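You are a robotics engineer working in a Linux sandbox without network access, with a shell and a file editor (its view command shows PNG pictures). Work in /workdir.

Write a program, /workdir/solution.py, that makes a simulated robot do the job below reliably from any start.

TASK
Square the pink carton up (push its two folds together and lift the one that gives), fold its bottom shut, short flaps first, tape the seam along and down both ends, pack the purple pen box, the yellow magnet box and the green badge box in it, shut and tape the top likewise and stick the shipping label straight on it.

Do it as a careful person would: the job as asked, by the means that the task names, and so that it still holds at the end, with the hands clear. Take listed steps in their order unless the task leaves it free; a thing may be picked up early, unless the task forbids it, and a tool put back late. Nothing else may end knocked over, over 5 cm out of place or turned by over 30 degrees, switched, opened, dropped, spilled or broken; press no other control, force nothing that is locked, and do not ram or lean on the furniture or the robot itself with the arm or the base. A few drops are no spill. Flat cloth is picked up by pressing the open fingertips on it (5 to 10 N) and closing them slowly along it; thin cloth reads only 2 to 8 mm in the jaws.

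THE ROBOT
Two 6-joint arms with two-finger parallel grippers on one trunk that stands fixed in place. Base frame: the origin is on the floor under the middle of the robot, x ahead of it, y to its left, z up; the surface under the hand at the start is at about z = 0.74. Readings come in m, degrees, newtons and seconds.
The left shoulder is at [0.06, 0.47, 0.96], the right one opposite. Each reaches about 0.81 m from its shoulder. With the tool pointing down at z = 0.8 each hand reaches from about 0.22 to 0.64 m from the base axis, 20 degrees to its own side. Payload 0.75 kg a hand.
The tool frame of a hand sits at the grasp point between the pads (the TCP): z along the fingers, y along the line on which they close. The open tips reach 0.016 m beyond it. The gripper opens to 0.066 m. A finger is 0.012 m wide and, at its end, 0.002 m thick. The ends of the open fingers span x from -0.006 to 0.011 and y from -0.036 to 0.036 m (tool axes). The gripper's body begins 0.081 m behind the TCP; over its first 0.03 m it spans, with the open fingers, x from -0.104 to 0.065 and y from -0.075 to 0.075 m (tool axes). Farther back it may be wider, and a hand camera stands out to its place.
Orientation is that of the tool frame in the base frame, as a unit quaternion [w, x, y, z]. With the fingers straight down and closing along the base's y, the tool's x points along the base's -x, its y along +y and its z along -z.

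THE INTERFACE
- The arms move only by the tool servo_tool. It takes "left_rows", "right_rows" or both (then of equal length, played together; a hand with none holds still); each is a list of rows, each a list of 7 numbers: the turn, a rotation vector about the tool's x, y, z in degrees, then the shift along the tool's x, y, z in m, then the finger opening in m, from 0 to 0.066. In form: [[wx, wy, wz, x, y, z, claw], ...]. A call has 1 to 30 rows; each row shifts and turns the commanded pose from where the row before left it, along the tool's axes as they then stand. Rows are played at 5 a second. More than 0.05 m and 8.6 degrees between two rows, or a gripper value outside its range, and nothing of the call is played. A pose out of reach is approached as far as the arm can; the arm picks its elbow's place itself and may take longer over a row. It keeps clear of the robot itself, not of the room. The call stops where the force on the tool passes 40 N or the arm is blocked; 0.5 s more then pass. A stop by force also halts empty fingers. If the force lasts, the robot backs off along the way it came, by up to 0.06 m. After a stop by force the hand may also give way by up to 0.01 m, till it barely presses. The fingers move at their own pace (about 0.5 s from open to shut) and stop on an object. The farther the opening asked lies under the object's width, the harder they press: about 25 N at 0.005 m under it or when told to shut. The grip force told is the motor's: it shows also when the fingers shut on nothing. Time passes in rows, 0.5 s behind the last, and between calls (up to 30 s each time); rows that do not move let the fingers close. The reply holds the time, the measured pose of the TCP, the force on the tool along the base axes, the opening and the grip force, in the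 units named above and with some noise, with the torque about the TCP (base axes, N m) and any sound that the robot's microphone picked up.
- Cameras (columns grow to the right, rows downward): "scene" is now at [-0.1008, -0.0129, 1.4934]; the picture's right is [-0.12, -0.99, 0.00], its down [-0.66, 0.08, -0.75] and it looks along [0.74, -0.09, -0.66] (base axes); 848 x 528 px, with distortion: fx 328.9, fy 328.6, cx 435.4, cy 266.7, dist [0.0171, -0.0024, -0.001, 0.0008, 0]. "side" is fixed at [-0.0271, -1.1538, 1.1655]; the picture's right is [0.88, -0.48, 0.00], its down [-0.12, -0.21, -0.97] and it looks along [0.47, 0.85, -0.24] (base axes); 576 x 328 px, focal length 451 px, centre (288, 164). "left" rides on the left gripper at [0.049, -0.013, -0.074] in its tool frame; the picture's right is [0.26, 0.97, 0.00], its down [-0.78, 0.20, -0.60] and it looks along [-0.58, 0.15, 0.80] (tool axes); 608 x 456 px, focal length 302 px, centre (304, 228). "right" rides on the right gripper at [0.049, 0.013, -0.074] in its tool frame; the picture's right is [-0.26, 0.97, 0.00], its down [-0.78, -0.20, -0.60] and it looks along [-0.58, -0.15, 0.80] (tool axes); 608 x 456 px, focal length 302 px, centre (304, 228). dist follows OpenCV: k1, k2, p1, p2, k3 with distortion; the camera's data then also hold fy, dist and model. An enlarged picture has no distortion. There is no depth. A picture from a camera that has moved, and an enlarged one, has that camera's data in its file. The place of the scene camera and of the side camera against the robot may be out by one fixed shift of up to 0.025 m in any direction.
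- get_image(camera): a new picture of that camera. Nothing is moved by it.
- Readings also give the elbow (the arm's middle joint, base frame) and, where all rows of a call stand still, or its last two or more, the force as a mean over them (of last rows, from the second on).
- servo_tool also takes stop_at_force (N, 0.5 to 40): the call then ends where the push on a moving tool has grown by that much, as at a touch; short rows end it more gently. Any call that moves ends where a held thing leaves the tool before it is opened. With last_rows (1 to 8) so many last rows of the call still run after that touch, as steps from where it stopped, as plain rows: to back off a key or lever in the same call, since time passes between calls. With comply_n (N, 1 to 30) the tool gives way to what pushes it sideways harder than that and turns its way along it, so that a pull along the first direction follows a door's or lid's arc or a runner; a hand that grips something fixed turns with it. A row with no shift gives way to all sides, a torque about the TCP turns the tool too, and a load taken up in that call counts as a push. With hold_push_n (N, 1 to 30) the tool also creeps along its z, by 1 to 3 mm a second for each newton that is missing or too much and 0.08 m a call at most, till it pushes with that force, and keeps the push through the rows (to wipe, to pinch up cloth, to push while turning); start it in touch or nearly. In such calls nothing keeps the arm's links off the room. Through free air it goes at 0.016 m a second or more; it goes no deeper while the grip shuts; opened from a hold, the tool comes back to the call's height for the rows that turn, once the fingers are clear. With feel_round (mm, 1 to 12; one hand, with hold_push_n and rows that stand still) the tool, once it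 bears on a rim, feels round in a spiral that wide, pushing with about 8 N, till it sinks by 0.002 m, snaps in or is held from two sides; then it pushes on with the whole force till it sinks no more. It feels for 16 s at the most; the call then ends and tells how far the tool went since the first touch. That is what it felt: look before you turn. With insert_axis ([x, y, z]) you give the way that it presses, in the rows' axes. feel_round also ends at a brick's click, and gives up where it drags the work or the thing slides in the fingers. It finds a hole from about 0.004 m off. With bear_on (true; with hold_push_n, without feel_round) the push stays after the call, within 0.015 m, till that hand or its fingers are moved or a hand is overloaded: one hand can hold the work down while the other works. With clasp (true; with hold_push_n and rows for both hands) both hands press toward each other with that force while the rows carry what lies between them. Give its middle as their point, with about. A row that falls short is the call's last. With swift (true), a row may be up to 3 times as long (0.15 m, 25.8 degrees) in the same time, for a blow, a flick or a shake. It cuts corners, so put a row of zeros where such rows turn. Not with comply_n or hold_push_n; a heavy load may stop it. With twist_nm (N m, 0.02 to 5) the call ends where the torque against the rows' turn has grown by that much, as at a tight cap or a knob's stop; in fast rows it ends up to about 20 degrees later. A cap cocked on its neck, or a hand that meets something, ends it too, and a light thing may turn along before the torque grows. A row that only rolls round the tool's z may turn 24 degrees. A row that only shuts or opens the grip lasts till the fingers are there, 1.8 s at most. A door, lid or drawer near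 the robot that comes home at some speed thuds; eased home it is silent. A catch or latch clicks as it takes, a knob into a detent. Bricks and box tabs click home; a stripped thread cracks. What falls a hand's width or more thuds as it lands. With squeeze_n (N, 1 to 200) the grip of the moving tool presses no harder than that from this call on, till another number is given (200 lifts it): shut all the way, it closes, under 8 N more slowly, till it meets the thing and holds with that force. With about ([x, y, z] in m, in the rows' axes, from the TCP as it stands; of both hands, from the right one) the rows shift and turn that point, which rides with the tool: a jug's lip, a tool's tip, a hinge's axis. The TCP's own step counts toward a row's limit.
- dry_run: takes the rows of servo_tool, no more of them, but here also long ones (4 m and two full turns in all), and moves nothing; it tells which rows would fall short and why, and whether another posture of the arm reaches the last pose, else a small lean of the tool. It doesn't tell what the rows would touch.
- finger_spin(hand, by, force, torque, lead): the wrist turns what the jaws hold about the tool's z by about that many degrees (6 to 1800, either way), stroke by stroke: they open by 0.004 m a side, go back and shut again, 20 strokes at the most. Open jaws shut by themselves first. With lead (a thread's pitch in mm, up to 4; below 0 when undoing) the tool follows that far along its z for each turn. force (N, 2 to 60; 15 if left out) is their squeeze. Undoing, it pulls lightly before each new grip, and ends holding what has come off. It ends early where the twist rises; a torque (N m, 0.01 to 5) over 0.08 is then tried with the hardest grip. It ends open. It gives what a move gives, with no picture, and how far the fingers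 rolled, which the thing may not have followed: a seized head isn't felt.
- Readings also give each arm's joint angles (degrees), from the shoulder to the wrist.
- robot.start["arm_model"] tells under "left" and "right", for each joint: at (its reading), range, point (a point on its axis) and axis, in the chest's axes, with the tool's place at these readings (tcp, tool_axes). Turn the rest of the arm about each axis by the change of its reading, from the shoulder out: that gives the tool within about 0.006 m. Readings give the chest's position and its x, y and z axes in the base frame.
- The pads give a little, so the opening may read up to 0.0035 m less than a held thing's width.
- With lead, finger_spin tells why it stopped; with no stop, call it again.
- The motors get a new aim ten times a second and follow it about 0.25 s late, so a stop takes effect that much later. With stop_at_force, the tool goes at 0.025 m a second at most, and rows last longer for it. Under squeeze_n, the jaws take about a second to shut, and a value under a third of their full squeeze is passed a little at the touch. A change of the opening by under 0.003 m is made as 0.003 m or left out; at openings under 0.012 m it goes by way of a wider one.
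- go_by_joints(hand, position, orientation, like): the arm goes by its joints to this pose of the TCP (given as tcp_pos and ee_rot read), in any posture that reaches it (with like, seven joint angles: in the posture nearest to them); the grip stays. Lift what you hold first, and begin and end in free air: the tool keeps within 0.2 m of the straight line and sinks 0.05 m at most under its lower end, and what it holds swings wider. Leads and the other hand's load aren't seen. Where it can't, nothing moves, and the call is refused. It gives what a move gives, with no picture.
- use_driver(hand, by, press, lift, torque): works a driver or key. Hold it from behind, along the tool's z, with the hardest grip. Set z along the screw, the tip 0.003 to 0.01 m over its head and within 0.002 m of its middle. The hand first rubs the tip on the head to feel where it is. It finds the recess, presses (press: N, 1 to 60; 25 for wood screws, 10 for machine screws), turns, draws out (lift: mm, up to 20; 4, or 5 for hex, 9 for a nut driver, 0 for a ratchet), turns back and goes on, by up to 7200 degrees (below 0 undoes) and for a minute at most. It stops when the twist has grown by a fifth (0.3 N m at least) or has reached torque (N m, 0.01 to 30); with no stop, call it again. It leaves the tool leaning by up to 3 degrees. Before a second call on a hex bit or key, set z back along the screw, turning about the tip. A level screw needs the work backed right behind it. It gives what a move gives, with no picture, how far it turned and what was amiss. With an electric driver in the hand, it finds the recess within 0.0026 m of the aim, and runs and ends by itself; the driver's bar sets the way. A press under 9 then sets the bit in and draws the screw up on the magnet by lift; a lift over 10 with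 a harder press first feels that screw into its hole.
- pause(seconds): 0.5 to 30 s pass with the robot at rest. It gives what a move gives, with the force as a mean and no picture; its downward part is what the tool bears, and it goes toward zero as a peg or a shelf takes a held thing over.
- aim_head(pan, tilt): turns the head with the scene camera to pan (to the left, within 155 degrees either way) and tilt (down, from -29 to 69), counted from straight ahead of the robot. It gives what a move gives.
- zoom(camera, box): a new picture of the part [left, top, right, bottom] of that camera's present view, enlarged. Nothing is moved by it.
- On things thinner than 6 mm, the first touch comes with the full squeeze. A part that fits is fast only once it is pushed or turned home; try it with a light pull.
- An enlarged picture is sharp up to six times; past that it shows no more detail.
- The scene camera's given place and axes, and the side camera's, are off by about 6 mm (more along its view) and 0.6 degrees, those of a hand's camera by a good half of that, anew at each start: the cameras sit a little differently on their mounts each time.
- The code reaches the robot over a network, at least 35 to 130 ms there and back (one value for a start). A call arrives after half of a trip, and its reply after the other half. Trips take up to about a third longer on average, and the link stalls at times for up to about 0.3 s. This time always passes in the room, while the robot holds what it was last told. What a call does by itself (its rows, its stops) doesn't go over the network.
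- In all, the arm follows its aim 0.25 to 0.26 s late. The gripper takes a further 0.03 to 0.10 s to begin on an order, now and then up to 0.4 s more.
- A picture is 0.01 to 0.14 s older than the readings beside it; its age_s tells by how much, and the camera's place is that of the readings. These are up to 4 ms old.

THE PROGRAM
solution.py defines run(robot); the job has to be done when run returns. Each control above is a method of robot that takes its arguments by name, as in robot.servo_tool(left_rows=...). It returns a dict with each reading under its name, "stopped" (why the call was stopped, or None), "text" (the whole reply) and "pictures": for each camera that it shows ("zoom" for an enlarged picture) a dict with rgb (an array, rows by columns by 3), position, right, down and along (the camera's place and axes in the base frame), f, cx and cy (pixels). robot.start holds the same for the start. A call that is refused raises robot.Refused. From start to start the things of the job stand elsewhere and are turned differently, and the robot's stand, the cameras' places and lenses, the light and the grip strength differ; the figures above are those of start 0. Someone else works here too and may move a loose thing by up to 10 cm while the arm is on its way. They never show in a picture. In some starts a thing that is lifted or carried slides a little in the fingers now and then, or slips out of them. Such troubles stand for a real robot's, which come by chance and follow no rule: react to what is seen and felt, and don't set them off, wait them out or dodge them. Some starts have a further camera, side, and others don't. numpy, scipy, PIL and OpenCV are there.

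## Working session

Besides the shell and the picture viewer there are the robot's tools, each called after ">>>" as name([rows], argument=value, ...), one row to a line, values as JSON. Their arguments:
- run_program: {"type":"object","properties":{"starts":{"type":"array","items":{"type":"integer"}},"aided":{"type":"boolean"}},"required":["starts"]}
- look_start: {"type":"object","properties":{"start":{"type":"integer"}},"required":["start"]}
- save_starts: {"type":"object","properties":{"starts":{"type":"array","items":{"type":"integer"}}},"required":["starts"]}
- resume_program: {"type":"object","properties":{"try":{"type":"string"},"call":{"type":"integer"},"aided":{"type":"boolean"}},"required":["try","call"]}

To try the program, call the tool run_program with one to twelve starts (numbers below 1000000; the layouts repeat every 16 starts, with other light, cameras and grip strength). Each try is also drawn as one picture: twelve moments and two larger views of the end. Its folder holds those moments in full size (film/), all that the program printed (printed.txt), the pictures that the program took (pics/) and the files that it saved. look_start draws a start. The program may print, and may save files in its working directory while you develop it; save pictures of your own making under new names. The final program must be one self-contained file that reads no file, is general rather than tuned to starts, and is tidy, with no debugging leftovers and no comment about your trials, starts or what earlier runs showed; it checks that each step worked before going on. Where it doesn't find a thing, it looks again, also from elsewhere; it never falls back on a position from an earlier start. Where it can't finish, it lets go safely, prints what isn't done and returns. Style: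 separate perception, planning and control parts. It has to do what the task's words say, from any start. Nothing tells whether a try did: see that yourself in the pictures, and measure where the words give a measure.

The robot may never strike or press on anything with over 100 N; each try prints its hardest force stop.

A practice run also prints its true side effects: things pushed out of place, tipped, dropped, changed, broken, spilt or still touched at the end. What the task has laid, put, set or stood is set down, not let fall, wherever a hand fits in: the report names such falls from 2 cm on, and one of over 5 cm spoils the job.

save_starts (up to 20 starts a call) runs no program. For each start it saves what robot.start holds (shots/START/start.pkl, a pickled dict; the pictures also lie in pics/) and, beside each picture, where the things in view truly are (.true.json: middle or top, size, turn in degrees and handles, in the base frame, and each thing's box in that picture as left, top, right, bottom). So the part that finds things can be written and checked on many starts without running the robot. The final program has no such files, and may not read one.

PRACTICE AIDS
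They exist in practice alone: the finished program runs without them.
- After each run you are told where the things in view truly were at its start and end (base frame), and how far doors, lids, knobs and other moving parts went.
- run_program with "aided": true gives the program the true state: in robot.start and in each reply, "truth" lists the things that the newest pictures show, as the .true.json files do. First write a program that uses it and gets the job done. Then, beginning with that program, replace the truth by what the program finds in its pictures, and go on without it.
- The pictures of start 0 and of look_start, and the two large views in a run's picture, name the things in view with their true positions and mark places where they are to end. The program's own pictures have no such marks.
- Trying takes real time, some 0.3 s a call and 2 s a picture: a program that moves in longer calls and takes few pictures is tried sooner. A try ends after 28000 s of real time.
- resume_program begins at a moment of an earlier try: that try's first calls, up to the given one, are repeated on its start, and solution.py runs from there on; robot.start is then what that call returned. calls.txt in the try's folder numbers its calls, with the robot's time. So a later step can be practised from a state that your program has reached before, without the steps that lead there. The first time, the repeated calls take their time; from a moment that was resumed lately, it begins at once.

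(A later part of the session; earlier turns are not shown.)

>>> resume_program(try="129_start76", call=162, aided=true)

```text
start 76: the program ran to its end; ended at 260 s after 40 calls; force stops 0; side effects: order carton left bottom is still touched; order carton right bottom is still touched; picture: runs/130_start76/film.png
truly, at the start (base frame, m): pink carton middle [0.475, -0.061, 0.742], turned -91.0 degrees; purple pen box middle [0.539, 0.237, 0.755], turned -154.0 degrees; pink carton inside top [0.43, -0.06, 0.828], turned -91.0 degrees; yellow magnet box middle [0.369, 0.138, 0.756], turned -79.0 degrees; green badge box middle [0.468, 0.104, 0.758], turned -173.0 degrees; shipping label middle [0.707, 0.169, 0.815], turned -59.0 degrees; pink carton back bottom flap middle [0.377, -0.229, 0.752], turned to 0.0 degrees (shut 90.0, open 0.0); pink carton front bottom flap middle [0.381, -0.059, 0.742], turned to 0.0 degrees (shut 90.0, open 0.0); pink carton left bottom flap middle [0.386, -0.024, 0.749], turned to 0.0 degrees (shut 90.0, open 0.0); pink carton right bottom flap middle [0.38, -0.264, 0.745], turned to -0.0 degrees (shut 90.0, open 0.0); pink carton back wall middle [0.471, -0.231, 0.752], turned to 178.0 degrees (shut 90.0, open 0.0); pink carton left wall middle [0.476, -0.026, 0.749], turned to 2.0 degrees (shut 90.0, open 0.0); pink carton right wall middle [0.47, -0.266, 0.745], turned to 2.0 degrees (shut 90.0, open 0.0); pink carton back top flap middle [0.564, -0.234, 0.752], turned to 0.0 degrees (shut 90.0, open 0.0); pink carton front top flap middle [0.569, -0.064, 0.742], turned to 0.0 degrees (shut 90.0, open 0.0); pink carton left top flap middle [0.566, -0.028, 0.749], turned to 0.0 degrees (shut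 90.0, open 0.0)
truly, at the end (base frame, m): pink carton middle [0.356, -0.089, 0.876], turned -66.0 degrees; purple pen box middle [0.501, 0.271, 0.755], turned 165.0 degrees; pink carton inside top [0.435, -0.053, 0.921], turned -66.0 degrees; yellow magnet box middle [0.418, 0.397, 0.756], turned -14.0 degrees; green badge box middle [0.502, 0.347, 0.758], turned 166.0 degrees; shipping label middle [0.707, 0.169, 0.815], turned -59.0 degrees; pink carton right bottom flap middle [0.473, -0.13, 0.93], turned to 80.8 degrees (shut 90.0, open 0.0); pink carton left bottom flap middle [0.403, 0.013, 0.931], turned to 80.1 degrees (shut 90.0, open 0.0); pink carton left wall middle [0.388, 0.053, 0.876], turned to 85.7 degrees (shut 90.0, open 0.0); pink carton right wall middle [0.488, -0.17, 0.876], turned to 85.7 degrees (shut 90.0, open 0.0); pink carton back bottom flap middle [0.533, -0.023, 0.968], turned to -20.1 degrees (shut 90.0, open 0.0); pink carton front bottom flap middle [0.344, -0.094, 0.968], turned to -17.8 degrees (shut 90.0, open 0.0); pink carton back wall middle [0.519, -0.029, 0.876], turned to 94.3 degrees (shut 90.0, open 0.0); pink carton left top flap middle [0.388, 0.053, 0.787], turned to -0.0 degrees (shut 90.0, open 0.0); pink carton right top flap middle [0.488, -0.17, 0.787], turned to 0.2 degrees (shut 90.0, open 0.0); pink carton back top flap middle [0.519, -0.029, 0.783], turned to -0.1 degrees (shut 90.0, open 0.0)
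truly, parts that move: pink carton back bottom flap turns from 90 (shut) to 0 (open) degrees: 0 at the start, -43.4 to 0 on the way, -20.1 at the end; pink carton front bottom flap turns from 90 (shut) to 0 (open) degrees: 0 at the start, -39.2 to 0 on the way, -17.8 at the end; pink carton left bottom flap turns from 90 (shut) to 0 (open) degrees: 0 at the start, 0 to 80.1 on the way, 80.1 at the end; pink carton right bottom flap turns from 90 (shut) to 0 (open) degrees: -0 at the start, -0 to 80.8 on the way, 80.8 at the end; pink carton back wall turns from 90 (shut) to 0 (open) degrees: 178 at the start, 45 to 178 on the way, 94.3 at the end; pink carton left wall turns from 90 (shut) to 0 (open) degrees: 2 at the start, 2 to 135 on the way, 85.7 at the end; pink carton right wall turns from 90 (shut) to 0 (open) degrees: 2 at the start, 2 to 135 on the way, 85.7 at the end; pink carton back top flap turns from 90 (shut) to 0 (open) degrees: 0 at the start, -0.8 to 0.5 on the way, -0.1 at the end
MARK exp call 202 t 260
```

```bash
cd /workdir; cut -c1-120 runs/130_start76/log.txt | tail -32; ls runs/130_start76/v*.pkl | xargs -n1 basename | tr '\n' ' '
```

```text
   flaps pinched L [502  40 986] miss [ 0 -1 -3] F [-1  0  0] gap 2.9 call 173
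   flaps pinched R [336 -14 985] miss [-2  1 -4] F [2 4 1] gap 2.9 call 173
   call 180   carton [0.006] [443. -58.] [-69.  85. -18. -19.  -0.  -0.]
     true  [439 -58 876] hd -69 e [-0. -0.  1.] th 85 fb:-18
   k0            L [386  89 992] miss [-2 -1  3] F [0 0 1] gap 24.8 call 185
   k0            R [ 501 -204  988] miss [ 2  1 -1] F [1 0 1] gap 25.0 call 185
     true  [438 -58 876] hd -69 e [-0. -0.  1.] th 85 bb:-20 fb:-18
   k1            L [393  73 990] miss [-1  0  1] F [-1  1  1] gap 24.8 call 187
   k1            R [ 492 -185  983] miss [ 0  4 -6] F [5 0 0] gap 25.0 call 187
     true  [438 -58 876] hd -69 e [-0. -0.  1.] th 85 bb:-20 fb:-18
   k2            L [400  57 989] miss [-1  0  0] F [-2  3  0] gap 25.0 call 189
   k2            R [ 488 -171  983] miss [ 1  1 -6] F [ 6 -1 -1] gap 25.0 call 189
     true  [438 -57 877] hd -69 e [ 0. -0.  1.] th 86 bb:-20 fb:-18 lb:4 rb:4
   k3            L [407  45 984] miss [ 2  2 -1] F [-3  6  1] gap 24.8 call 191
   k3            R [ 484 -163  977] miss [ 3 -4 -8] F [ 3 -3 -1] gap 25.0 call 191
     true  [439 -58 876] hd -66 e [-0. -0.  1.] th 86 bb:-20 fb:-18 lb:14 rb:12
   k4            L [411  31 980] miss [ 0  1 -1] F [-3  6  1] gap 24.8 call 193
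   k4            R [ 479 -148  974] miss [ 3 -2 -6] F [ 2 -5  0] gap 25.0 call 193
     true  [439 -58 876] hd -66 e [-0. -0.  1.] th 86 bb:-20 fb:-18 lb:28 rb:28
   k5            L [414  22 974] miss [0 0 4] F [-2  4  4] gap 24.8 call 195
   k5            R [ 477 -139  969] miss [ 4 -2 -1] F [ 2 -3  2] gap 24.8 call 195
     true  [438 -58 876] hd -65 e [-0. -0.  1.] th 85 bb:-20 fb:-18 lb:37 rb:39
   k6            L [416  14 966] miss [0 0 6] F [-2  3  6] gap 24.8 call 197
   k6            R [ 472 -129  959] miss [ 2  0 -1] F [ 2 -2  3] gap 24.8 call 197
     true  [437 -59 876] hd -65 e [-0. -0.  1.] th 85 bb:-20 fb:-18 lb:49 rb:54
   k7            L [417  10 950] miss [ 0 -2  6] F [-2  1  6] gap 24.8 call 199
   k7            R [ 469 -123  944] miss [-1  4  1] F [5 3 5] gap 24.6 call 199
     true  [437 -59 876] hd -66 e [-0. -0.  1.] th 86 bb:-20 fb:-18 lb:66 rb:72
   k8            L [419   9 936] miss [ 1 -1  8] F [-3  3  8] gap 24.6 call 201
   k8            R [ 469 -123  935] miss [1 2 7] F [2 2 9] gap 24.8 call 201
     true  [438 -59 876] hd -66 e [-0. -0.  1.] th 86 bb:-20 fb:-18 lb:80 rb:81
MARK exp call 202 t 260
v163.pkl v164.pkl v165.pkl v166.pkl v167.pkl v180.pkl v186.pkl v188.pkl v190.pkl v192.pkl v194.pkl v196.pkl v198.pkl v200.pkl v202.pkl 
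```

```bash
cd /workdir; ls dev; wc dev/*.py
```

```text
__pycache__
bot.py
build.py
cam.py
cart.py
core.py
geo.py
go.sh
gunx.py
job.py
kin.py
lab.py
last.sh
log.sh
plan.py
pr.sh
run.py
sheet.py
snap.sh
tail.sh
tapelog.sh
tp.py
vision.py
   108    418   6248 dev/bot.py
    32    145   1476 dev/build.py
    30     76   1713 dev/cam.py
    25    130   1445 dev/cart.py
   307   1620  12439 dev/core.py
    96    305   5316 dev/geo.py
    22     86   1274 dev/gunx.py
   749   3724  36583 dev/job.py
    46    118   2211 dev/kin.py
    38    144   2322 dev/lab.py
   526   4100  27728 dev/plan.py
    90    386   5426 dev/run.py
    14     40    647 dev/sheet.py
    15     86   1137 dev/tp.py
   472   3172  25047 dev/vision.py
  2570  14550 131012 total
```

```bash
cd /workdir; cat dev/plan.py
```

```text
from core import *

# ------------------------------------------------------- the things' shapes

TABLE = 0.74
LENGTH, WIDTH, HEIGHT, FLAP, CARD = 0.24, 0.17, 0.101, 0.085, 0.004
SHORT_HINGE, LONG_HINGE = 0.0465, 0.0515     # from the carton's middle, along its tube
LID = LONG_HINGE + CARD / 2                  # the outside of the shut long flaps
ON_FLAPS, UPRIGHT = TABLE + FLAP + LONG_HINGE, TABLE + LID    # height of the carton's middle
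ROLLER = 0.012
BOXES = {'purple': (0.165, 0.036, 0.03), 'yellow': (0.075, 0.05, 0.032), 'green': (0.055, 0.05, 0.036)}
HAND_SHAPE = np.array([[0, s * 0.036, TIP] for s in (-1, 1)] + [[0, s * 0.076, -0.08] for s in (-1, 1)] + [[0.064, 0, -0.07], [-0.104, 0, -0.09]])
LABEL, FEEDER = (0.114, 0.076), (0.118, 0.12, 0.075)


class Place(namedtuple('Place', 'middle yaw size', defaults=[None])):
    """An upright frame: u along the thing, a across it to the left."""

    @property
    def u(self):
        return along(self.yaw)

    @property
    def a(self):
        return along(self.yaw + 90)

    def at(self, u=0.0, a=0.0, z=0.0):
        return self.middle + self.u * u + self.a * a + Z * z

    def toward(self, other, t):
        return Place(self.middle + (other.middle - self.middle) * t, self.yaw + wrap(other.yaw - self.yaw) * t)

    def near(self, other, distance, turn, period=360):
        return np.linalg.norm(other.middle - self.middle) < distance and abs(wrap(other.yaw - self.yaw, period)) < turn


# the tape gun, in its own axes: from the roller, x away from the handle, y toward the blade
GUN_GRIP, GUN_MASS, GUN_WEIGHT = np.array([-0.19, 0.033, -0.004]), np.array([-0.12, 0.045, 0]), 4.5
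GUN_ROLL, GUN_HANDLE = np.array([-0.107, 0.0615, 0]), np.array([-0.235, 0.033, 0])
GUN_PLATE = np.array([[x, y, -0.028] for x, y in ((-0.185, 0.016), (-0.185, 0.07), (-0.073, 0.07), (0.003, 0.006), (-0.003, -0.004))])
GUN_RESTS = ((0, 0), (0, 180), (22, -90), (6, 90))    # rise of the roller's end and turn about the handle
GUN_LEVEL = 0.029    # of its middle plane, as it lies
GUN_FLEX = 8.5       # degrees by which the handle yields in the fingers, per N m
GUN_PRY = 3400       # degrees by which it turns in a weak grip, per m that it pries the fingers apart
GUN_CREEP = 0.01     # how far it creeps out through them as it is raised
GRIP_AXES = frame([cosd(92), 0, -sind(92)], x=X)


class Hold(namedtuple('Hold', 'grip axes')):
    """The gun's grip point and its axes in the tool's axes."""

    @property
    def roller(self):
        return self.grip - self.axes @ GUN_GRIP

    @property
    def slid(self):
        """How far the gun has slid through the fingers, along its own axes."""
        return self.grip @ self.axes

    def moved(self, aside, swing, out):
        return Hold(self.grip + self.axes @ rot(Y, swing) @ [out, 0, aside], self.axes @ rot(Y, swing))

    def twisted(self, degrees):
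        return Hold(self.grip, self.axes @ rot(Z, degrees))


FRESH_HOLD = Hold(np.zeros(3), GRIP_AXES.T @ rot(Z, -2))


def gun_flex(axes, push):
    """The turn of the gun in the fingers, in its own axes, under its weight and a push of its roller."""
    torque = np.cross(GUN_MASS - GUN_GRIP, axes.T @ -Z * GUN_WEIGHT) + np.cross(-GUN_GRIP, axes.T @ -np.asarray(push, float))
    return rot(Z, GUN_FLEX * torque[2])


def held_gun(hold, p, R, push):
    """The roller and the axes of the gun in a tool at p, R."""
    unloaded = R @ hold.axes
    axes = unloaded @ gun_flex(unloaded, push)
    return p + R @ hold.grip - axes @ GUN_GRIP, axes


# ---------------------------------------------------------------- planning

def tips(point, R, grip=None, push=(0, 0, 0)):
    """The way that puts the fingertips at point."""
    return Way(point - R @ Z * TIP, R, grip, np.array(push, float))


def follow(hand, q, ways):
    """The least room, in degrees, that the joints have along the ways when they begin at q."""
    room = joint_room(q)
    for a, b in zip(ways, ways[1:]):
        steps = 1 + int(max(np.linalg.norm(b.p - a.p) / 0.03, angle_between(a.R, b.R) / 10))
        for t in np.arange(1, steps + 1) / steps:
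            after = inverse(hand, a.p + (b.p - a.p) * t, slerp(a.R, b.R, t), q)
            if after is None:
                return -90.0
            room, q = min(room, joint_room(after), 45 - np.abs(after - q).max(), abs(after[4]) - 4), after
    return room


def best_posture(hand, ways):
    """The joints to begin with that leave most room along the ways, and that room."""
    q = inverse(hand, ways[0].p, ways[0].R, np.array([0, 0, 90, 0, 60, 0]))
    if q is None:
        return None, -90.0
    postures = (q, np.r_[q[:3], wrap(q[3] + 180), -q[4], wrap(q[5] + 180)])
    return max(((q, follow(hand, q, ways)) for q in postures), key=lambda result: min(result[1], 15) + (result[0][4] > 0))


def in_a_row(plan):
    """A plan is a list of ways, or a tuple of such lists, one for each stage."""
    return sum(plan, []) if isinstance(plan, tuple) else plan


def roomiest(hand, plans):
    """The first plan that leaves the joints room enough, or else the one that leaves most."""
    best = None
    for plan in plans:
        room = best_posture(hand, in_a_row(plan))[1]
        if best is None or room > best[0]:
            best = room, plan
        if room >= 12:
            break
    return best[1]


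def lifted(way, by):
    return Way(way.p + by, way.R, way.grip, np.zeros(3))


def plan_retreat(hand, q, back):
    """Back along the fingers, and then up as far as is needed to clear the carton and the arm reaches."""
    p, R = forward(hand, q)
    ways = [Way(p, R)]
    for point in [p - R @ Z * back + Z * 0.01] + [np.r_[(p - R @ Z * back)[:2], z] for z in np.arange(p[2] + 0.06, 1.09, 0.04)]:
        if follow(hand, q, ways + [Way(point, R)]) > 1:
            ways.append(Way(point, R))
    return ways


def flap_point(carton, inward, angle, radius, off=0.0):
    """A point off the outside of the upper flap that shuts toward inward, and the way to push it."""
    long = abs(inward @ carton.a) > 0.5
    hinge = carton.at(z=LONG_HINGE if long else SHORT_HINGE) - inward * ((WIDTH if long else LENGTH) + CARD) / 2
    normal = inward * cosd(angle) - Z * sind(angle)
    return hinge + (Z * cosd(angle) + inward * sind(angle)) * radius - normal * off, normal


def plan_showing(hand, eye):
    """Postures in which the shut fingers show their point to the eye."""
    s = HANDS[hand]
    for x, y, z, toward, lean in ((0.4, 0.32, 0.85, 180, 20), (0.32, 0.3, 0.93, -70, 80), (0.52, 0.3, 0.87, -90, 45),
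                                  (0.42, 0, 0.85, -90, 35), (0.43, -0.01, 0.96, -112, 85), (0.3, 0.05, 1, -95, 45),
                                  (0.36, 0.2, 0.86, 90, 35), (0.46, 0.2, 0.93, -10, 88), (0.3, -0.1, 0.94, -25, 88)):
        point = np.array([x, s * y, z])
        yield tips(point, frame(leaning(along(s * toward), lean) @ Z, x=eye - point), SHUT)


def plan_overlook(hand, point, nearest):
    """The hand points straight down from short of a point, which its camera sees."""
    toward = unit((point - shoulder(hand)) * [1, 1, 0])
    return roomiest(hand, ([Way(np.r_[point[:2], TABLE + 0.255] - toward * (nearest + more), leaning(toward, 0), OPEN)]
                           for more in (0, 0.03, 0.06, 0.1, 0.15)))


def outline(place, step=0.01):
    """Points round a thing's footprint."""
    us, across = (np.linspace(-s / 2, s / 2, int(s / step) + 2) for s in place.size[:2])
    return np.array([place.at(u, a) for u in us for a in across if u in us[[0, -1]] or a in across[[0, -1]]])


def distance_to(points, places):
    """How far the nearest of the points lies from the things' footprints."""
    return min(np.linalg.norm(np.maximum(np.abs((points - place.middle) @ np.array([place.u, place.a]).T)
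                                         - np.array(place.size[:2]) / 2, 0), axis=1).min() for place in places)


def plan_box_grip(box, pitch, roll=0.0, above=0.0, grip=None):
    """The fingertips on both long sides of a box."""
    return tips(box.at(z=above), rot(box.u, roll) @ leaning(box.u, pitch), grip)


def choose_box_grip(box, others, pitch):
    """The box's frame turned to suit the left hand, and the hand's pitch and roll: as near to upright as it reaches."""
    best = None
    for turn in range(0, 360, 90 if box.size[0] < OPEN - 0.01 else 180):
        place = box._replace(yaw=wrap(box.yaw + turn))
        crowded = max(0, 0.015 - distance_to(np.array([place.at(u, a) for u in (-0.012, 0.012) for a in (-0.045, 0.045)]), others))
        for more in (0, 8, -8, 16, -16, 24, -24, 36, -36):
            for roll in (0, 5, -5, 10, -10, 20, -20):
                ways = [plan_box_grip(place, pitch + more, roll, above) for above in (0.09, 0)]
                cost = abs(more) + 3 * abs(roll) + abs(wrap(place.yaw + 30)) / 10 + 4000 * crowded + 15 * (turn % 180 > 0)
                if (best is None or cost < best[0]) and best_posture('left', ways)[1] > 8:
                    best = cost, place, pitch + more, roll
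    require(best is not None, 'a box is out of reach')
    return best[1:]


def plan_parking(box, others):
    """The nearest free place to the left of the work."""
    places = [Place(np.array([x, y, box.middle[2]]), -15, box.size) for x in (0.38, 0.42, 0.46, 0.5) for y in np.arange(0.27, 0.43, 0.025)]

    def cost(place):
        crowded = max(0, 0.045 - distance_to(outline(place), others))
        return np.linalg.norm(place.middle - box.middle) + 20 * crowded + 5 * max(0, 0.36 - place.at(-box.size[0] / 2)[0])
    return min(places, key=cost)


def plan_drag(flat, goal, hand):
    """A hand comes down on the flat carton, draws it to goal and rises again."""
    def ways(u, z, swing, lean):
        def on(place, above, push=(0, 0, 0)):
            return tips(place.at(u, 0, z + above), leaning(along(place.yaw + swing), lean), OPEN, push)
        pull = 3 * unit(goal.at(u) - flat.at(u)) - Z * 9
        return [on(flat, 0.09), on(flat, 0.015), on(flat, 0, -Z * 9), *(on(flat.toward(goal, t), 0, pull) for t in (0.1, 0.4, 0.7, 1)),
                on(goal, 0, -Z * 6), on(goal, 0.003), on(goal, 0.09)]
    if hand == 'right':
        return ways(0.2, 0.015, 90, 12)
    return roomiest(hand, (ways(-0.075, 0.011, swing, lean) for swing, lean in ((25, 30), (45, 33), (60, 36), (60, 42))))


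def plan_fold(flat, hand, point, lean, push=(0, 0, 0)):
    """Both fingers of a hand against a fold, with the edge of their flanks at point."""
    s = HANDS[hand]
    R = frame(s * flat.u * sind(lean) - Z * cosd(lean), x=-flat.u)
    p = point - R @ fold_contact(hand)
    lowest = min((p + R @ [x, 0, TIP])[2] for x in (-0.005, 0.01))
    return Way(p + Z * max(0, TABLE - lowest), R, OPEN, np.array(push, float))


def fold_contact(hand):
    """Where a fold meets the fingers' flanks, in the tool's axes."""
    return np.array([-0.005, 0, 0.013] if hand == 'left' else [0.011, 0, 0.008])


def plan_corner(flat, fold, angle, push):
    """The right hand's flanks over the corner that rises as the tube opens to angle from its left fold."""
    lean, up = np.interp(angle, (30, 75, 92), (4, -18, -38)), np.interp(angle, (30, 92), (0, 0.012))
    corner = fold + flat.u * (LENGTH + CARD) + (flat.u * cosd(angle) + Z * sind(angle)) * (WIDTH + CARD)
    way = plan_fold(flat, 'right', corner, lean, push)
    return way._replace(p=way.p - way.R @ [0.31 * up, 0, -up])


def plan_pinch(carton, hand, flare, lean, grip=None, out=0.0, force=0.0):
    """A hand round the edge of the long flap of its side, with the flap turned outward by flare."""
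    s = HANDS[hand]
    point, normal = flap_point(carton, -s * carton.a, -flare, FLAP - 0.024)
    R = rot(carton.u, -s * (3 + 0.45 * min(flare, 20))) @ leaning(carton.u, lean)
    return tips(point - carton.u * 0.07 + carton.a * s * out, R, grip, -normal * force)


def plan_carry(carton, goal, hand, flare, bend):
    """A hand's ways to pinch its flap, to draw the carton to goal, and to bend the flap outward and let go."""
    def stages(lean):
        take = plan_pinch(carton, hand, flare, lean)
        draw = [lifted(plan_pinch(carton.toward(goal, t), hand, flare, lean), Z * 0.004) for t in np.linspace(0, 1, 5)]
        bent = [plan_pinch(goal, hand, angle, lean, 0.03, 0.013, angle / 14) for angle in (25, 50) if bend]
        free = plan_pinch(goal, hand, 22 if bend else flare, lean, 0.05)
        return ([lifted(take, Z * 0.05)._replace(grip=OPEN), take], draw + [plan_pinch(goal, hand, flare, lean)],
                bent, [free, lifted(free, Z * 0.05)])
    return roomiest(hand, map(stages, (30, 34, 38, 42) if hand == 'left' else (-5, -15)))


def plan_short_flap(carton, hand, last):
    """From outside the short flap at the hand's end to well past shut, with the fingers' ends square to it at first."""
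    inward, ways = HANDS[hand] * carton.u, []
    for angle, radius, lean, swing, off, force in (
            (0, 0.066, 74, 0, 0.035, 0), (3, 0.066, 74, 0, 0.004, 1), (30, 0.064, 62, 0, 0.004, 3), (55, 0.058, 46, 0, 0.004, 4),
            (90, 0.05, 28, -10, 0.005, 4), (120, 0.047, 14, -20, 0.008, 4), (last, 0.047, 5, -20, 0.011, 4)):
        point, normal = flap_point(carton, inward, angle, radius, off)
        ways.append(tips(point, leaning(rot(Z, swing) @ inward, lean), 0.025, normal * force))
    return ways


def plan_long_flap(carton, hand, stances):
    inward, ways = -HANDS[hand] * carton.a, []
    for angle, radius, lean, off, force in stances:
        point, normal = flap_point(carton, inward, angle, radius, off)
        swing = np.interp(angle, (30, 90), (4, 14)) if hand == 'left' else max(0, -22 - carton.yaw) + np.interp(angle, (0, 30, 55), (0, 4, 0))
        ways.append(tips(point - carton.u * (0.005 if hand == 'left' else 0.02), leaning(rot(Z, swing) @ inward, lean), 0.04, normal * force))
    return ways


def plan_hold(carton, stances):
    """The left hand's fingertips over the carton's top, leaning in from its near end or, swung round, from its side."""
    return [tips(carton.at(u, a, LID + z), leaning(along(carton.yaw - swing), lean), grip, -Z * force)
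            for u, a, z, swing, lean, grip, force in stances]


def plan_wedge(carton):
    """The fingers' flanks lie over the near short flap's hinge, which keeps that flap down and the carton in place."""
    above, near, down = plan_hold(carton, [(-0.1, 0.028, z, 8, 58, 0.014, 0) for z in (0.1, 0.03)] + [(-0.093, 0.028, -0.002, 8, 58, 0.014, 0)])
    return [above, near] + [down._replace(push=-Z * 9 - carton.u * 1.5 - carton.a * brace) for brace in (0, 1, 1.5, 1, 0)]


def plan_back_stop(carton):
    """Close to the left long flap's hinge the left hand takes up the push on the right one."""
    return plan_long_flap(carton, 'left', [(0, 0.1, 80, 0.075, 0), (0, 0.034, 86, 0.04, 0), (0, 0.034, 86, 0.012, 0.3)] + [
        (0, radius, 86, 0.006, force) for radius, force in ((0.031, 2.5), (0.03, 3.9), (0.03, 2.6), (0.03, 0.5))])


def plan_first_flap(carton):
    return plan_long_flap(carton, 'right', [(0, 0.1, 80, 0.075, 0), (0, 0.068, 88, 0.06, 0), (0, 0.068, 88, 0.04, 0), (0, 0.065, 84, 0.005, 2.5),
                                            (30, 0.062, 62, 0.005, 4.5), (55, 0.06, 45, 0.004, 4.5), (90, 0.058, 29, 0.003, 13)])


def plan_climb(carton):
    """From the wedge over the left long flap."""
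    return plan_hold(carton, [(-0.105, 0.03, 0.04, 8, 52, 0.014, 0), (-0.11, 0.06, 0.115, 35, 34, 0.04, 0), (-0.03, 0.15, 0.115, 75, 55, 0.04, 0)])


def plan_second_flap(carton):
    return plan_long_flap(carton, 'left', [(0, 0.069, 86, 0.055, 0), (0, 0.069, 82, 0.006, 1.5), (30, 0.067, 65, 0.005, 4),
                                           (55, 0.063, 57, 0.005, 4.5), (90, 0.058, 52, 0.004, 7)])


def plan_straddle(carton):
    """The left hand presses both long flaps down, a finger on each side of the seam."""
    return plan_long_flap(carton, 'left', [(60, 0.06, 55, 0.012, 0)]) + plan_hold(carton, [
        (-0.04, 0.06, 0.075, 60, 46, OPEN, 0), (-0.06, 0.035, 0.08, 35, 34, OPEN, 0), (-0.075, 0.01, 0.075, 10, 46, OPEN, 0),
        (-0.075, 0.006, 0.035, 10, 48, OPEN, 1), (-0.075, 0, 0.004, 10, 48, OPEN, 11)])


def plan_side_hold(carton):
    """The left hand keeps the carton in place, beside the tape's track."""
    return plan_hold(carton, [(-0.075, 0, 0.025, 10, 48, 0.02, 0), (-0.06, 0.066, 0.03, 35, 36, 0.012, 0),
                              (-0.01, 0.066, 0.025, 62, 48, 0.012, 0), (-0.01, 0.066, 0.003, 62, 48, 0.012, 13)])


def plan_clasp(middle, axis, half, turn, hand, tilt, force=0.0):
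    """A hand on the wall that lies half from the middle along axis, rolled about the axis by turn."""
    inward = HANDS[hand] * axis
    R = rot(np.cross(Z, inward), tilt) @ rot(axis, turn) @ leaning(inward, 90)
    return tips(middle - inward * half, R, 0.05, inward * force)


def plan_slide(carton, goal):
    """Both hands clasp the carton by its long walls, as near to their middle as the left one reaches, and slide it to goal."""
    def ways(hand, u):
        def on(share, off, above, force=0.0):
            place = carton.toward(goal, share)
            return plan_clasp(place.at(u, 0, 0.025 + above), -place.a, WIDTH / 2 + CARD + off, 0, hand, 16, force)
        return [on(0, 0.035, 0.13), on(0, 0.025, 0), *(on(share, 0, 0, 6.5) for share in (0, 0.5, 1)), on(1, 0.025, 0), on(1, 0.035, 0.13)]
    u = next((u for u in (-0.01, -0.035, -0.06) if best_posture('left', ways('left', u))[1] > 5), -0.085)
    return {hand: ways(hand, u) for hand in HANDS}


def plan_stand_up(tube, goal):
    """The left hand pinches the lying tube's upper long flap, and swings the tube onto its top flaps."""
    def ways(swing, side):
        def on(share, turn, bend, above=0.0, back=0.0, grip=None):
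            place = tube.toward(goal, share)
            body, flap = rot(place.u, -turn), rot(place.u, bend - turn)
            height = TABLE + (LONG_HINGE + FLAP) * sind(turn) + (WIDTH / 2 + CARD) * cosd(turn)
            hinge = np.r_[place.middle[:2], height + above] + body @ (Z * (WIDTH + CARD) / 2 - place.a * LONG_HINGE)
            R = flap @ frame(along(place.yaw + 90 - swing), y=side * Z)
            return tips(hinge - place.u * 0.045 - flap @ place.a * (FLAP - 0.024) - R @ Z * back, R, grip)
        return [on(0, 0, -8, 0.06, 0.06, OPEN), on(0, 0, -5, 0, 0.05), on(0, 0, -4),
                on(0, 8, 0, 0.012), on(0.1, 28, 2, 0.02), on(0.3, 50, 2, 0.02), on(0.65, 70, 2, 0.02), on(1, 90, 2, 0.018),
                on(1, 90, 0, -0.002), on(1, 90, 0, grip=0.04), on(1, 90, 0, 0, 0.06)]
    return roomiest('left', (ways(swing, side) for swing in (15, 24, 32) for side in (1, -1)))


def plan_turn_over(carton, goal, hand):
    """Clasp the carton by its long walls, and turn it onto its bottom."""
    half, first, last = WIDTH / 2 + CARD, carton.at(z=-0.012), goal.at(z=0.012)
    high, turn = carton.toward(goal, 0.5), 180 if hand == 'left' else 155
    high = Place(np.r_[high.middle[:2], 0.96], high.yaw)
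    return [plan_clasp(*step[:4], hand, *step[4:]) for step in (
        (first + Z * 0.12, -carton.a, half + 0.06, turn, 15), (first, -carton.a, half + 0.025, turn, 10),
        (first, -carton.a, half, turn, 10, 6), (first + Z * 0.04, -carton.a, half, turn, 5, 6),
        *((high.middle, -high.a, half, turn - done, 0, 6) for done in (0, 60, 120, 180)),
        (last + Z * 0.025, -goal.a, half, turn - 180, 17, 6), (last, -goal.a, half, turn - 180, 20, 6),
        (last, -goal.a, half + 0.03, turn - 180, 20), (last + Z * 0.15, -goal.a, half + 0.07, turn - 180, 25))]


PACKING = {'purple': (-0.033, -0.04, 5, -22), 'yellow': (-0.056, 0.032, -7, 17), 'green': (0.018, 0.032, 12, 17)}


def plan_packing(carton, name, size, above, force=0.0):
    """The left hand with a box over its place in the carton, leaning so as to clear the flaps."""
    u, a, pitch, roll = PACKING[name]
    _, width, height = size
    rest = 2 * CARD - LID + (height * cosd(roll) + width * abs(sind(roll))) / 2
    u, pitch = np.interp(above, (0.02, 0.07), (u, u / 3)), np.interp(above, (0.02, 0.11), (pitch, max(pitch, 3)))
    roll = np.interp(above, (0.11, 0.21), (roll, min(roll, -8)))
    return plan_box_grip(Place(carton.at(u, a, rest), carton.yaw), pitch, roll, above)._replace(push=-Z * force)


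def plan_gun_lift(gun, slid=(0, 0, 0)):
    """From above the lying gun to its handle, and on till it stands upright on its roller."""
    lying, held_at = rot(Z, gun.yaw), GUN_GRIP - slid
    grip = Way(gun.middle + lying @ held_at, lying @ rot(X, 8) @ GRIP_AXES, 0.05, np.zeros(3))
    end, raised = -Z * 0.026, []
    for roll, pitch, yaw, up in ((18, 10, -10, 0), (40, 16, -25, 0), (70, 24, -40, 0.001), (88, 30, -48, 0.003), (90, 35, -52, 0.07)):
        R = rot(Z, yaw) @ lying @ rot(Y, pitch) @ rot(X, roll)
        raised.append(Way(gun.middle + end + Z * (up + ROLLER * sind(roll)) + R @ (held_at - end), R @ GRIP_AXES, SHUT, np.zeros(3)))
    return [lifted(grip, Z * 0.12), lifted(grip, Z * 0.035), grip], raised


def plan_gun_pinch(point, across, pitch, roll, side):
    """The fingers close along the heading across, pitched toward where a gun that lies on its plate has its roller."""
    ahead = along(across - 90)
    return Way(point, rot(ahead, roll) @ frame(ahead * sind(pitch) - Z * cosd(pitch), y=side * along(across)), None, np.zeros(3))


def plan_gun_fetches(roller, axes, place):
    """Plans for a gun that is out of its place, the best first: each has the ways down to it, those to carry it and those to lay it down."""
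    on_edge = abs(axes[2, 1]) > abs(axes[2, 2])
    across, ahead = heading(axes[:, 2 if on_edge else 1]), along(heading(axes[:, 0]))
    handle, head, clearing = roller + axes @ [-0.25, 0.033, 0], roller + axes @ [-0.008, 0.008, 0], place.at(-0.19, 0.033)

    def hang_and_lay(grip, side, turn):
        hanging = clearing + Z * 0.285
        return ([grip._replace(p=np.r_[(0.8 * handle + 0.2 * hanging)[:2], hanging[2]])]
                + [plan_gun_pinch(hanging, across + turn * t, 0, 0, side) for t in np.linspace(0, 1, 4)],
                [plan_gun_pinch(place.at(-0.25 * cosd(slope), 0.033, 0.25 * sind(slope) + above), across + turn, lean, 0, side)
                 for slope, above, lean in ((58, 0.04, 50), (52, 0, 45), (25, 0, 25), (0, 0, 8))])

    def tip_over(grip, side, turn):
        there = clearing - rot(Z, turn) @ ahead * 0.1 + Z * 0.015
        return ([lifted(grip, Z * 0.01), plan_gun_pinch(there + along(across + turn) * 0.03, across + turn, 0, 0, side)],
                [plan_gun_pinch(there, across + turn, 0, 48, side)])

    def drag(grip, side, turn):
        ends = (Place(roller, across - 90), Place(place.middle, across - 90 + turn))
        stations = [ends[0].toward(ends[1], t) for t in np.linspace(0, 1, 4)]
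        ways = [Way(there.at(*GUN_GRIP + Z * 0.003), rot(Z, there.yaw - ends[0].yaw) @ grip.R, None, np.zeros(3)) for there in stations]
        return [grip], ways + [lifted(ways[-1], -Z * 0.004)]

    def haul(grip, side, turn):
        return [grip], [plan_gun_pinch(np.r_[(clearing + ahead * 0.12)[:2], grip.p[2] + 0.003], across, 0, 0, side)]

    home = wrap(place.yaw + 90 - across)
    methods = [(handle, tip_over, (0, 50, -50)) if on_edge else (handle, hang_and_lay, (home, home - 360 * np.sign(home))),
               (head + Z * 0.008, haul, (0,))]
    if axes[2, 2] > 0.9:
        methods.insert(0, (roller + axes @ GUN_GRIP, drag, (home,)))
    for point, move, turns in methods:
        for roll, pitch, side, turn in product((0, 12, -12, 22, -22), (0, 20, -20, 35, -35), (1, -1), turns):
            grip = plan_gun_pinch(point, across, pitch, roll, side)
            yield [lifted(grip, Z * above) for above in (0.11, 0.04, 0)], *move(grip, side, turn)


def choose_gun_fetch(roller, axes, place, carton):
    """The first plan that the right arm reaches with the hand clear of the carton."""
    for plan in plan_gun_fetches(roller, axes, place):
        grip = plan[0][-1]
        low = [point for point in grip.p + HAND_SHAPE @ grip.R.T if point[2] < carton.middle[2] + LID + FLAP / 2]
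        if distance_to(np.array(low), [carton]) > 0.005 and best_posture('right', in_a_row(plan))[1] > 6:
            return plan
    raise Trouble('the tape gun lies out of reach')


def gun_axes(travel, tilt):
    """The gun upright, its handle leaning by tilt toward the way of travel."""
    return frame(np.cross(Z, travel), x=-Z * cosd(tilt) - travel * sind(tilt))


def gun_way(hold, roller, travel, tilt, push=(0, 0, 0)):
    """The way that puts the gun's roller at a point."""
    axes = gun_axes(travel, tilt)
    R = axes @ gun_flex(axes, push).T @ hold.axes.T
    return Way(roller + axes @ GUN_GRIP - R @ hold.grip, R, SHUT, np.array(push, float))


def plan_tape(carton, hold, u, z, tilt, along_push=0.0, down=0.0, a=0.0):
    return gun_way(hold, carton.at(u, a, LID + z), -carton.u, tilt, carton.u * along_push - Z * down)


def top_tilt(u):
    return float(np.interp(u, (-0.09, -0.03, 0.04, 0.106), (43, 35, 25, 15)))


def plan_gun_approach(carton, hold):
    """Low over the table, round the carton's corner to its far end."""
    low = TABLE + 0.06 - carton.at(z=LID)[2]
    return [plan_tape(carton, hold, 0.19, low, tilt, a=a) for a, tilt in ((-0.2, 30), (-0.13, 0))] + [plan_tape(carton, hold, 0.19, -0.044, -15, a=-0.13)]


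def plan_gun_return(carton, hold, roller):
    """The gun's ways to get clear of the carton, and those toward its place."""
    u, a, z = np.array([carton.u, carton.a, Z]) @ (roller - carton.at(z=LID))
    beside = plan_tape(carton, hold, 0.19, TABLE + 0.06 - carton.at(z=LID)[2], 30, a=-0.2)
    if u > LENGTH / 2 or a < -WIDTH / 2:
        return [plan_tape(carton, hold, 0.19, z, -5, a=min(a, side)) for side in (0, -0.13)], [beside]
    past = [plan_tape(carton, hold, 0.14, 0.04, 30, a=-0.15), beside]
    if u > -0.1:
        return [plan_tape(carton, hold, u, 0.05, np.interp(u, (-0.09, 0.1), (45, 12)))], past
    over = plan_tape(carton, hold, -0.05, 0.06, 25)
    return ([plan_tape(carton, hold, *stance) for stance in ((-0.155, z, 42), (-0.18, max(z, -0.02), 42), (-0.18, 0.05, 35))],
            [over._replace(R=rot(carton.u, 16) @ over.R)] + past)


def plan_far_look(carton):
    """The right hand's camera looks at the carton's far end."""
    points = (carton.at(u, a, LID + 0.025) for u, a in ((0.225, -0.11), (0.205, -0.125), (0.19, -0.145)))
    return roomiest('right', ([Way(point, leaning(unit((carton.at(LENGTH / 2) - point) * [1, 1, 0]), 0), OPEN)] for point in points))


def label_spot(carton):
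    return Place(carton.at(0, -0.039, LID), carton.yaw)


def plan_labelling(label, carton):
    """The left hand's ways to the end of the label that stands out from its feeder, to lift it off, and to lay it on.

    The drooping label's free end touches down first; then the hand sinks, lets go and draws back.
    """
    def stages(swing):
        def pinch(place, u, z, tilt=18, grip=None):
            R = frame(place.u * cosd(tilt) - Z * sind(tilt), x=-place.a) @ rot(Y, swing)
            return tips(place.at(u - LABEL[0] / 2 - 0.005 * abs(sind(swing)), 0, z), R, grip)
        return ([pinch(label, u, z, grip=0.03) for u, z in ((-0.04, 0.08), (-0.03, 0), (0.012, 0))],
                [pinch(label, u, z) for u, z in ((0.012, 0.03), (0, 0.08), (-0.06, 0.14))],
                [pinch(label_spot(carton), *stance) for stance in (
                    (0.03, 0.15), (0.03, 0.08), (0.03, 0.056), (0.02, 0.035, 22), (0.015, 0.012, 28),
                    (0.015, 0.016, 28, 0.016), (-0.03, 0.025, 28), (-0.05, 0.12, 35))])
    return roomiest('left', map(stages, (0, 10, 20, 26, 32, 38, -10)))


def plan_smoothing(label, u, above, force=0.0):
    return tips(label.at(u, 0, above), leaning(label.u, -15), 0.045, -Z * force)
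```

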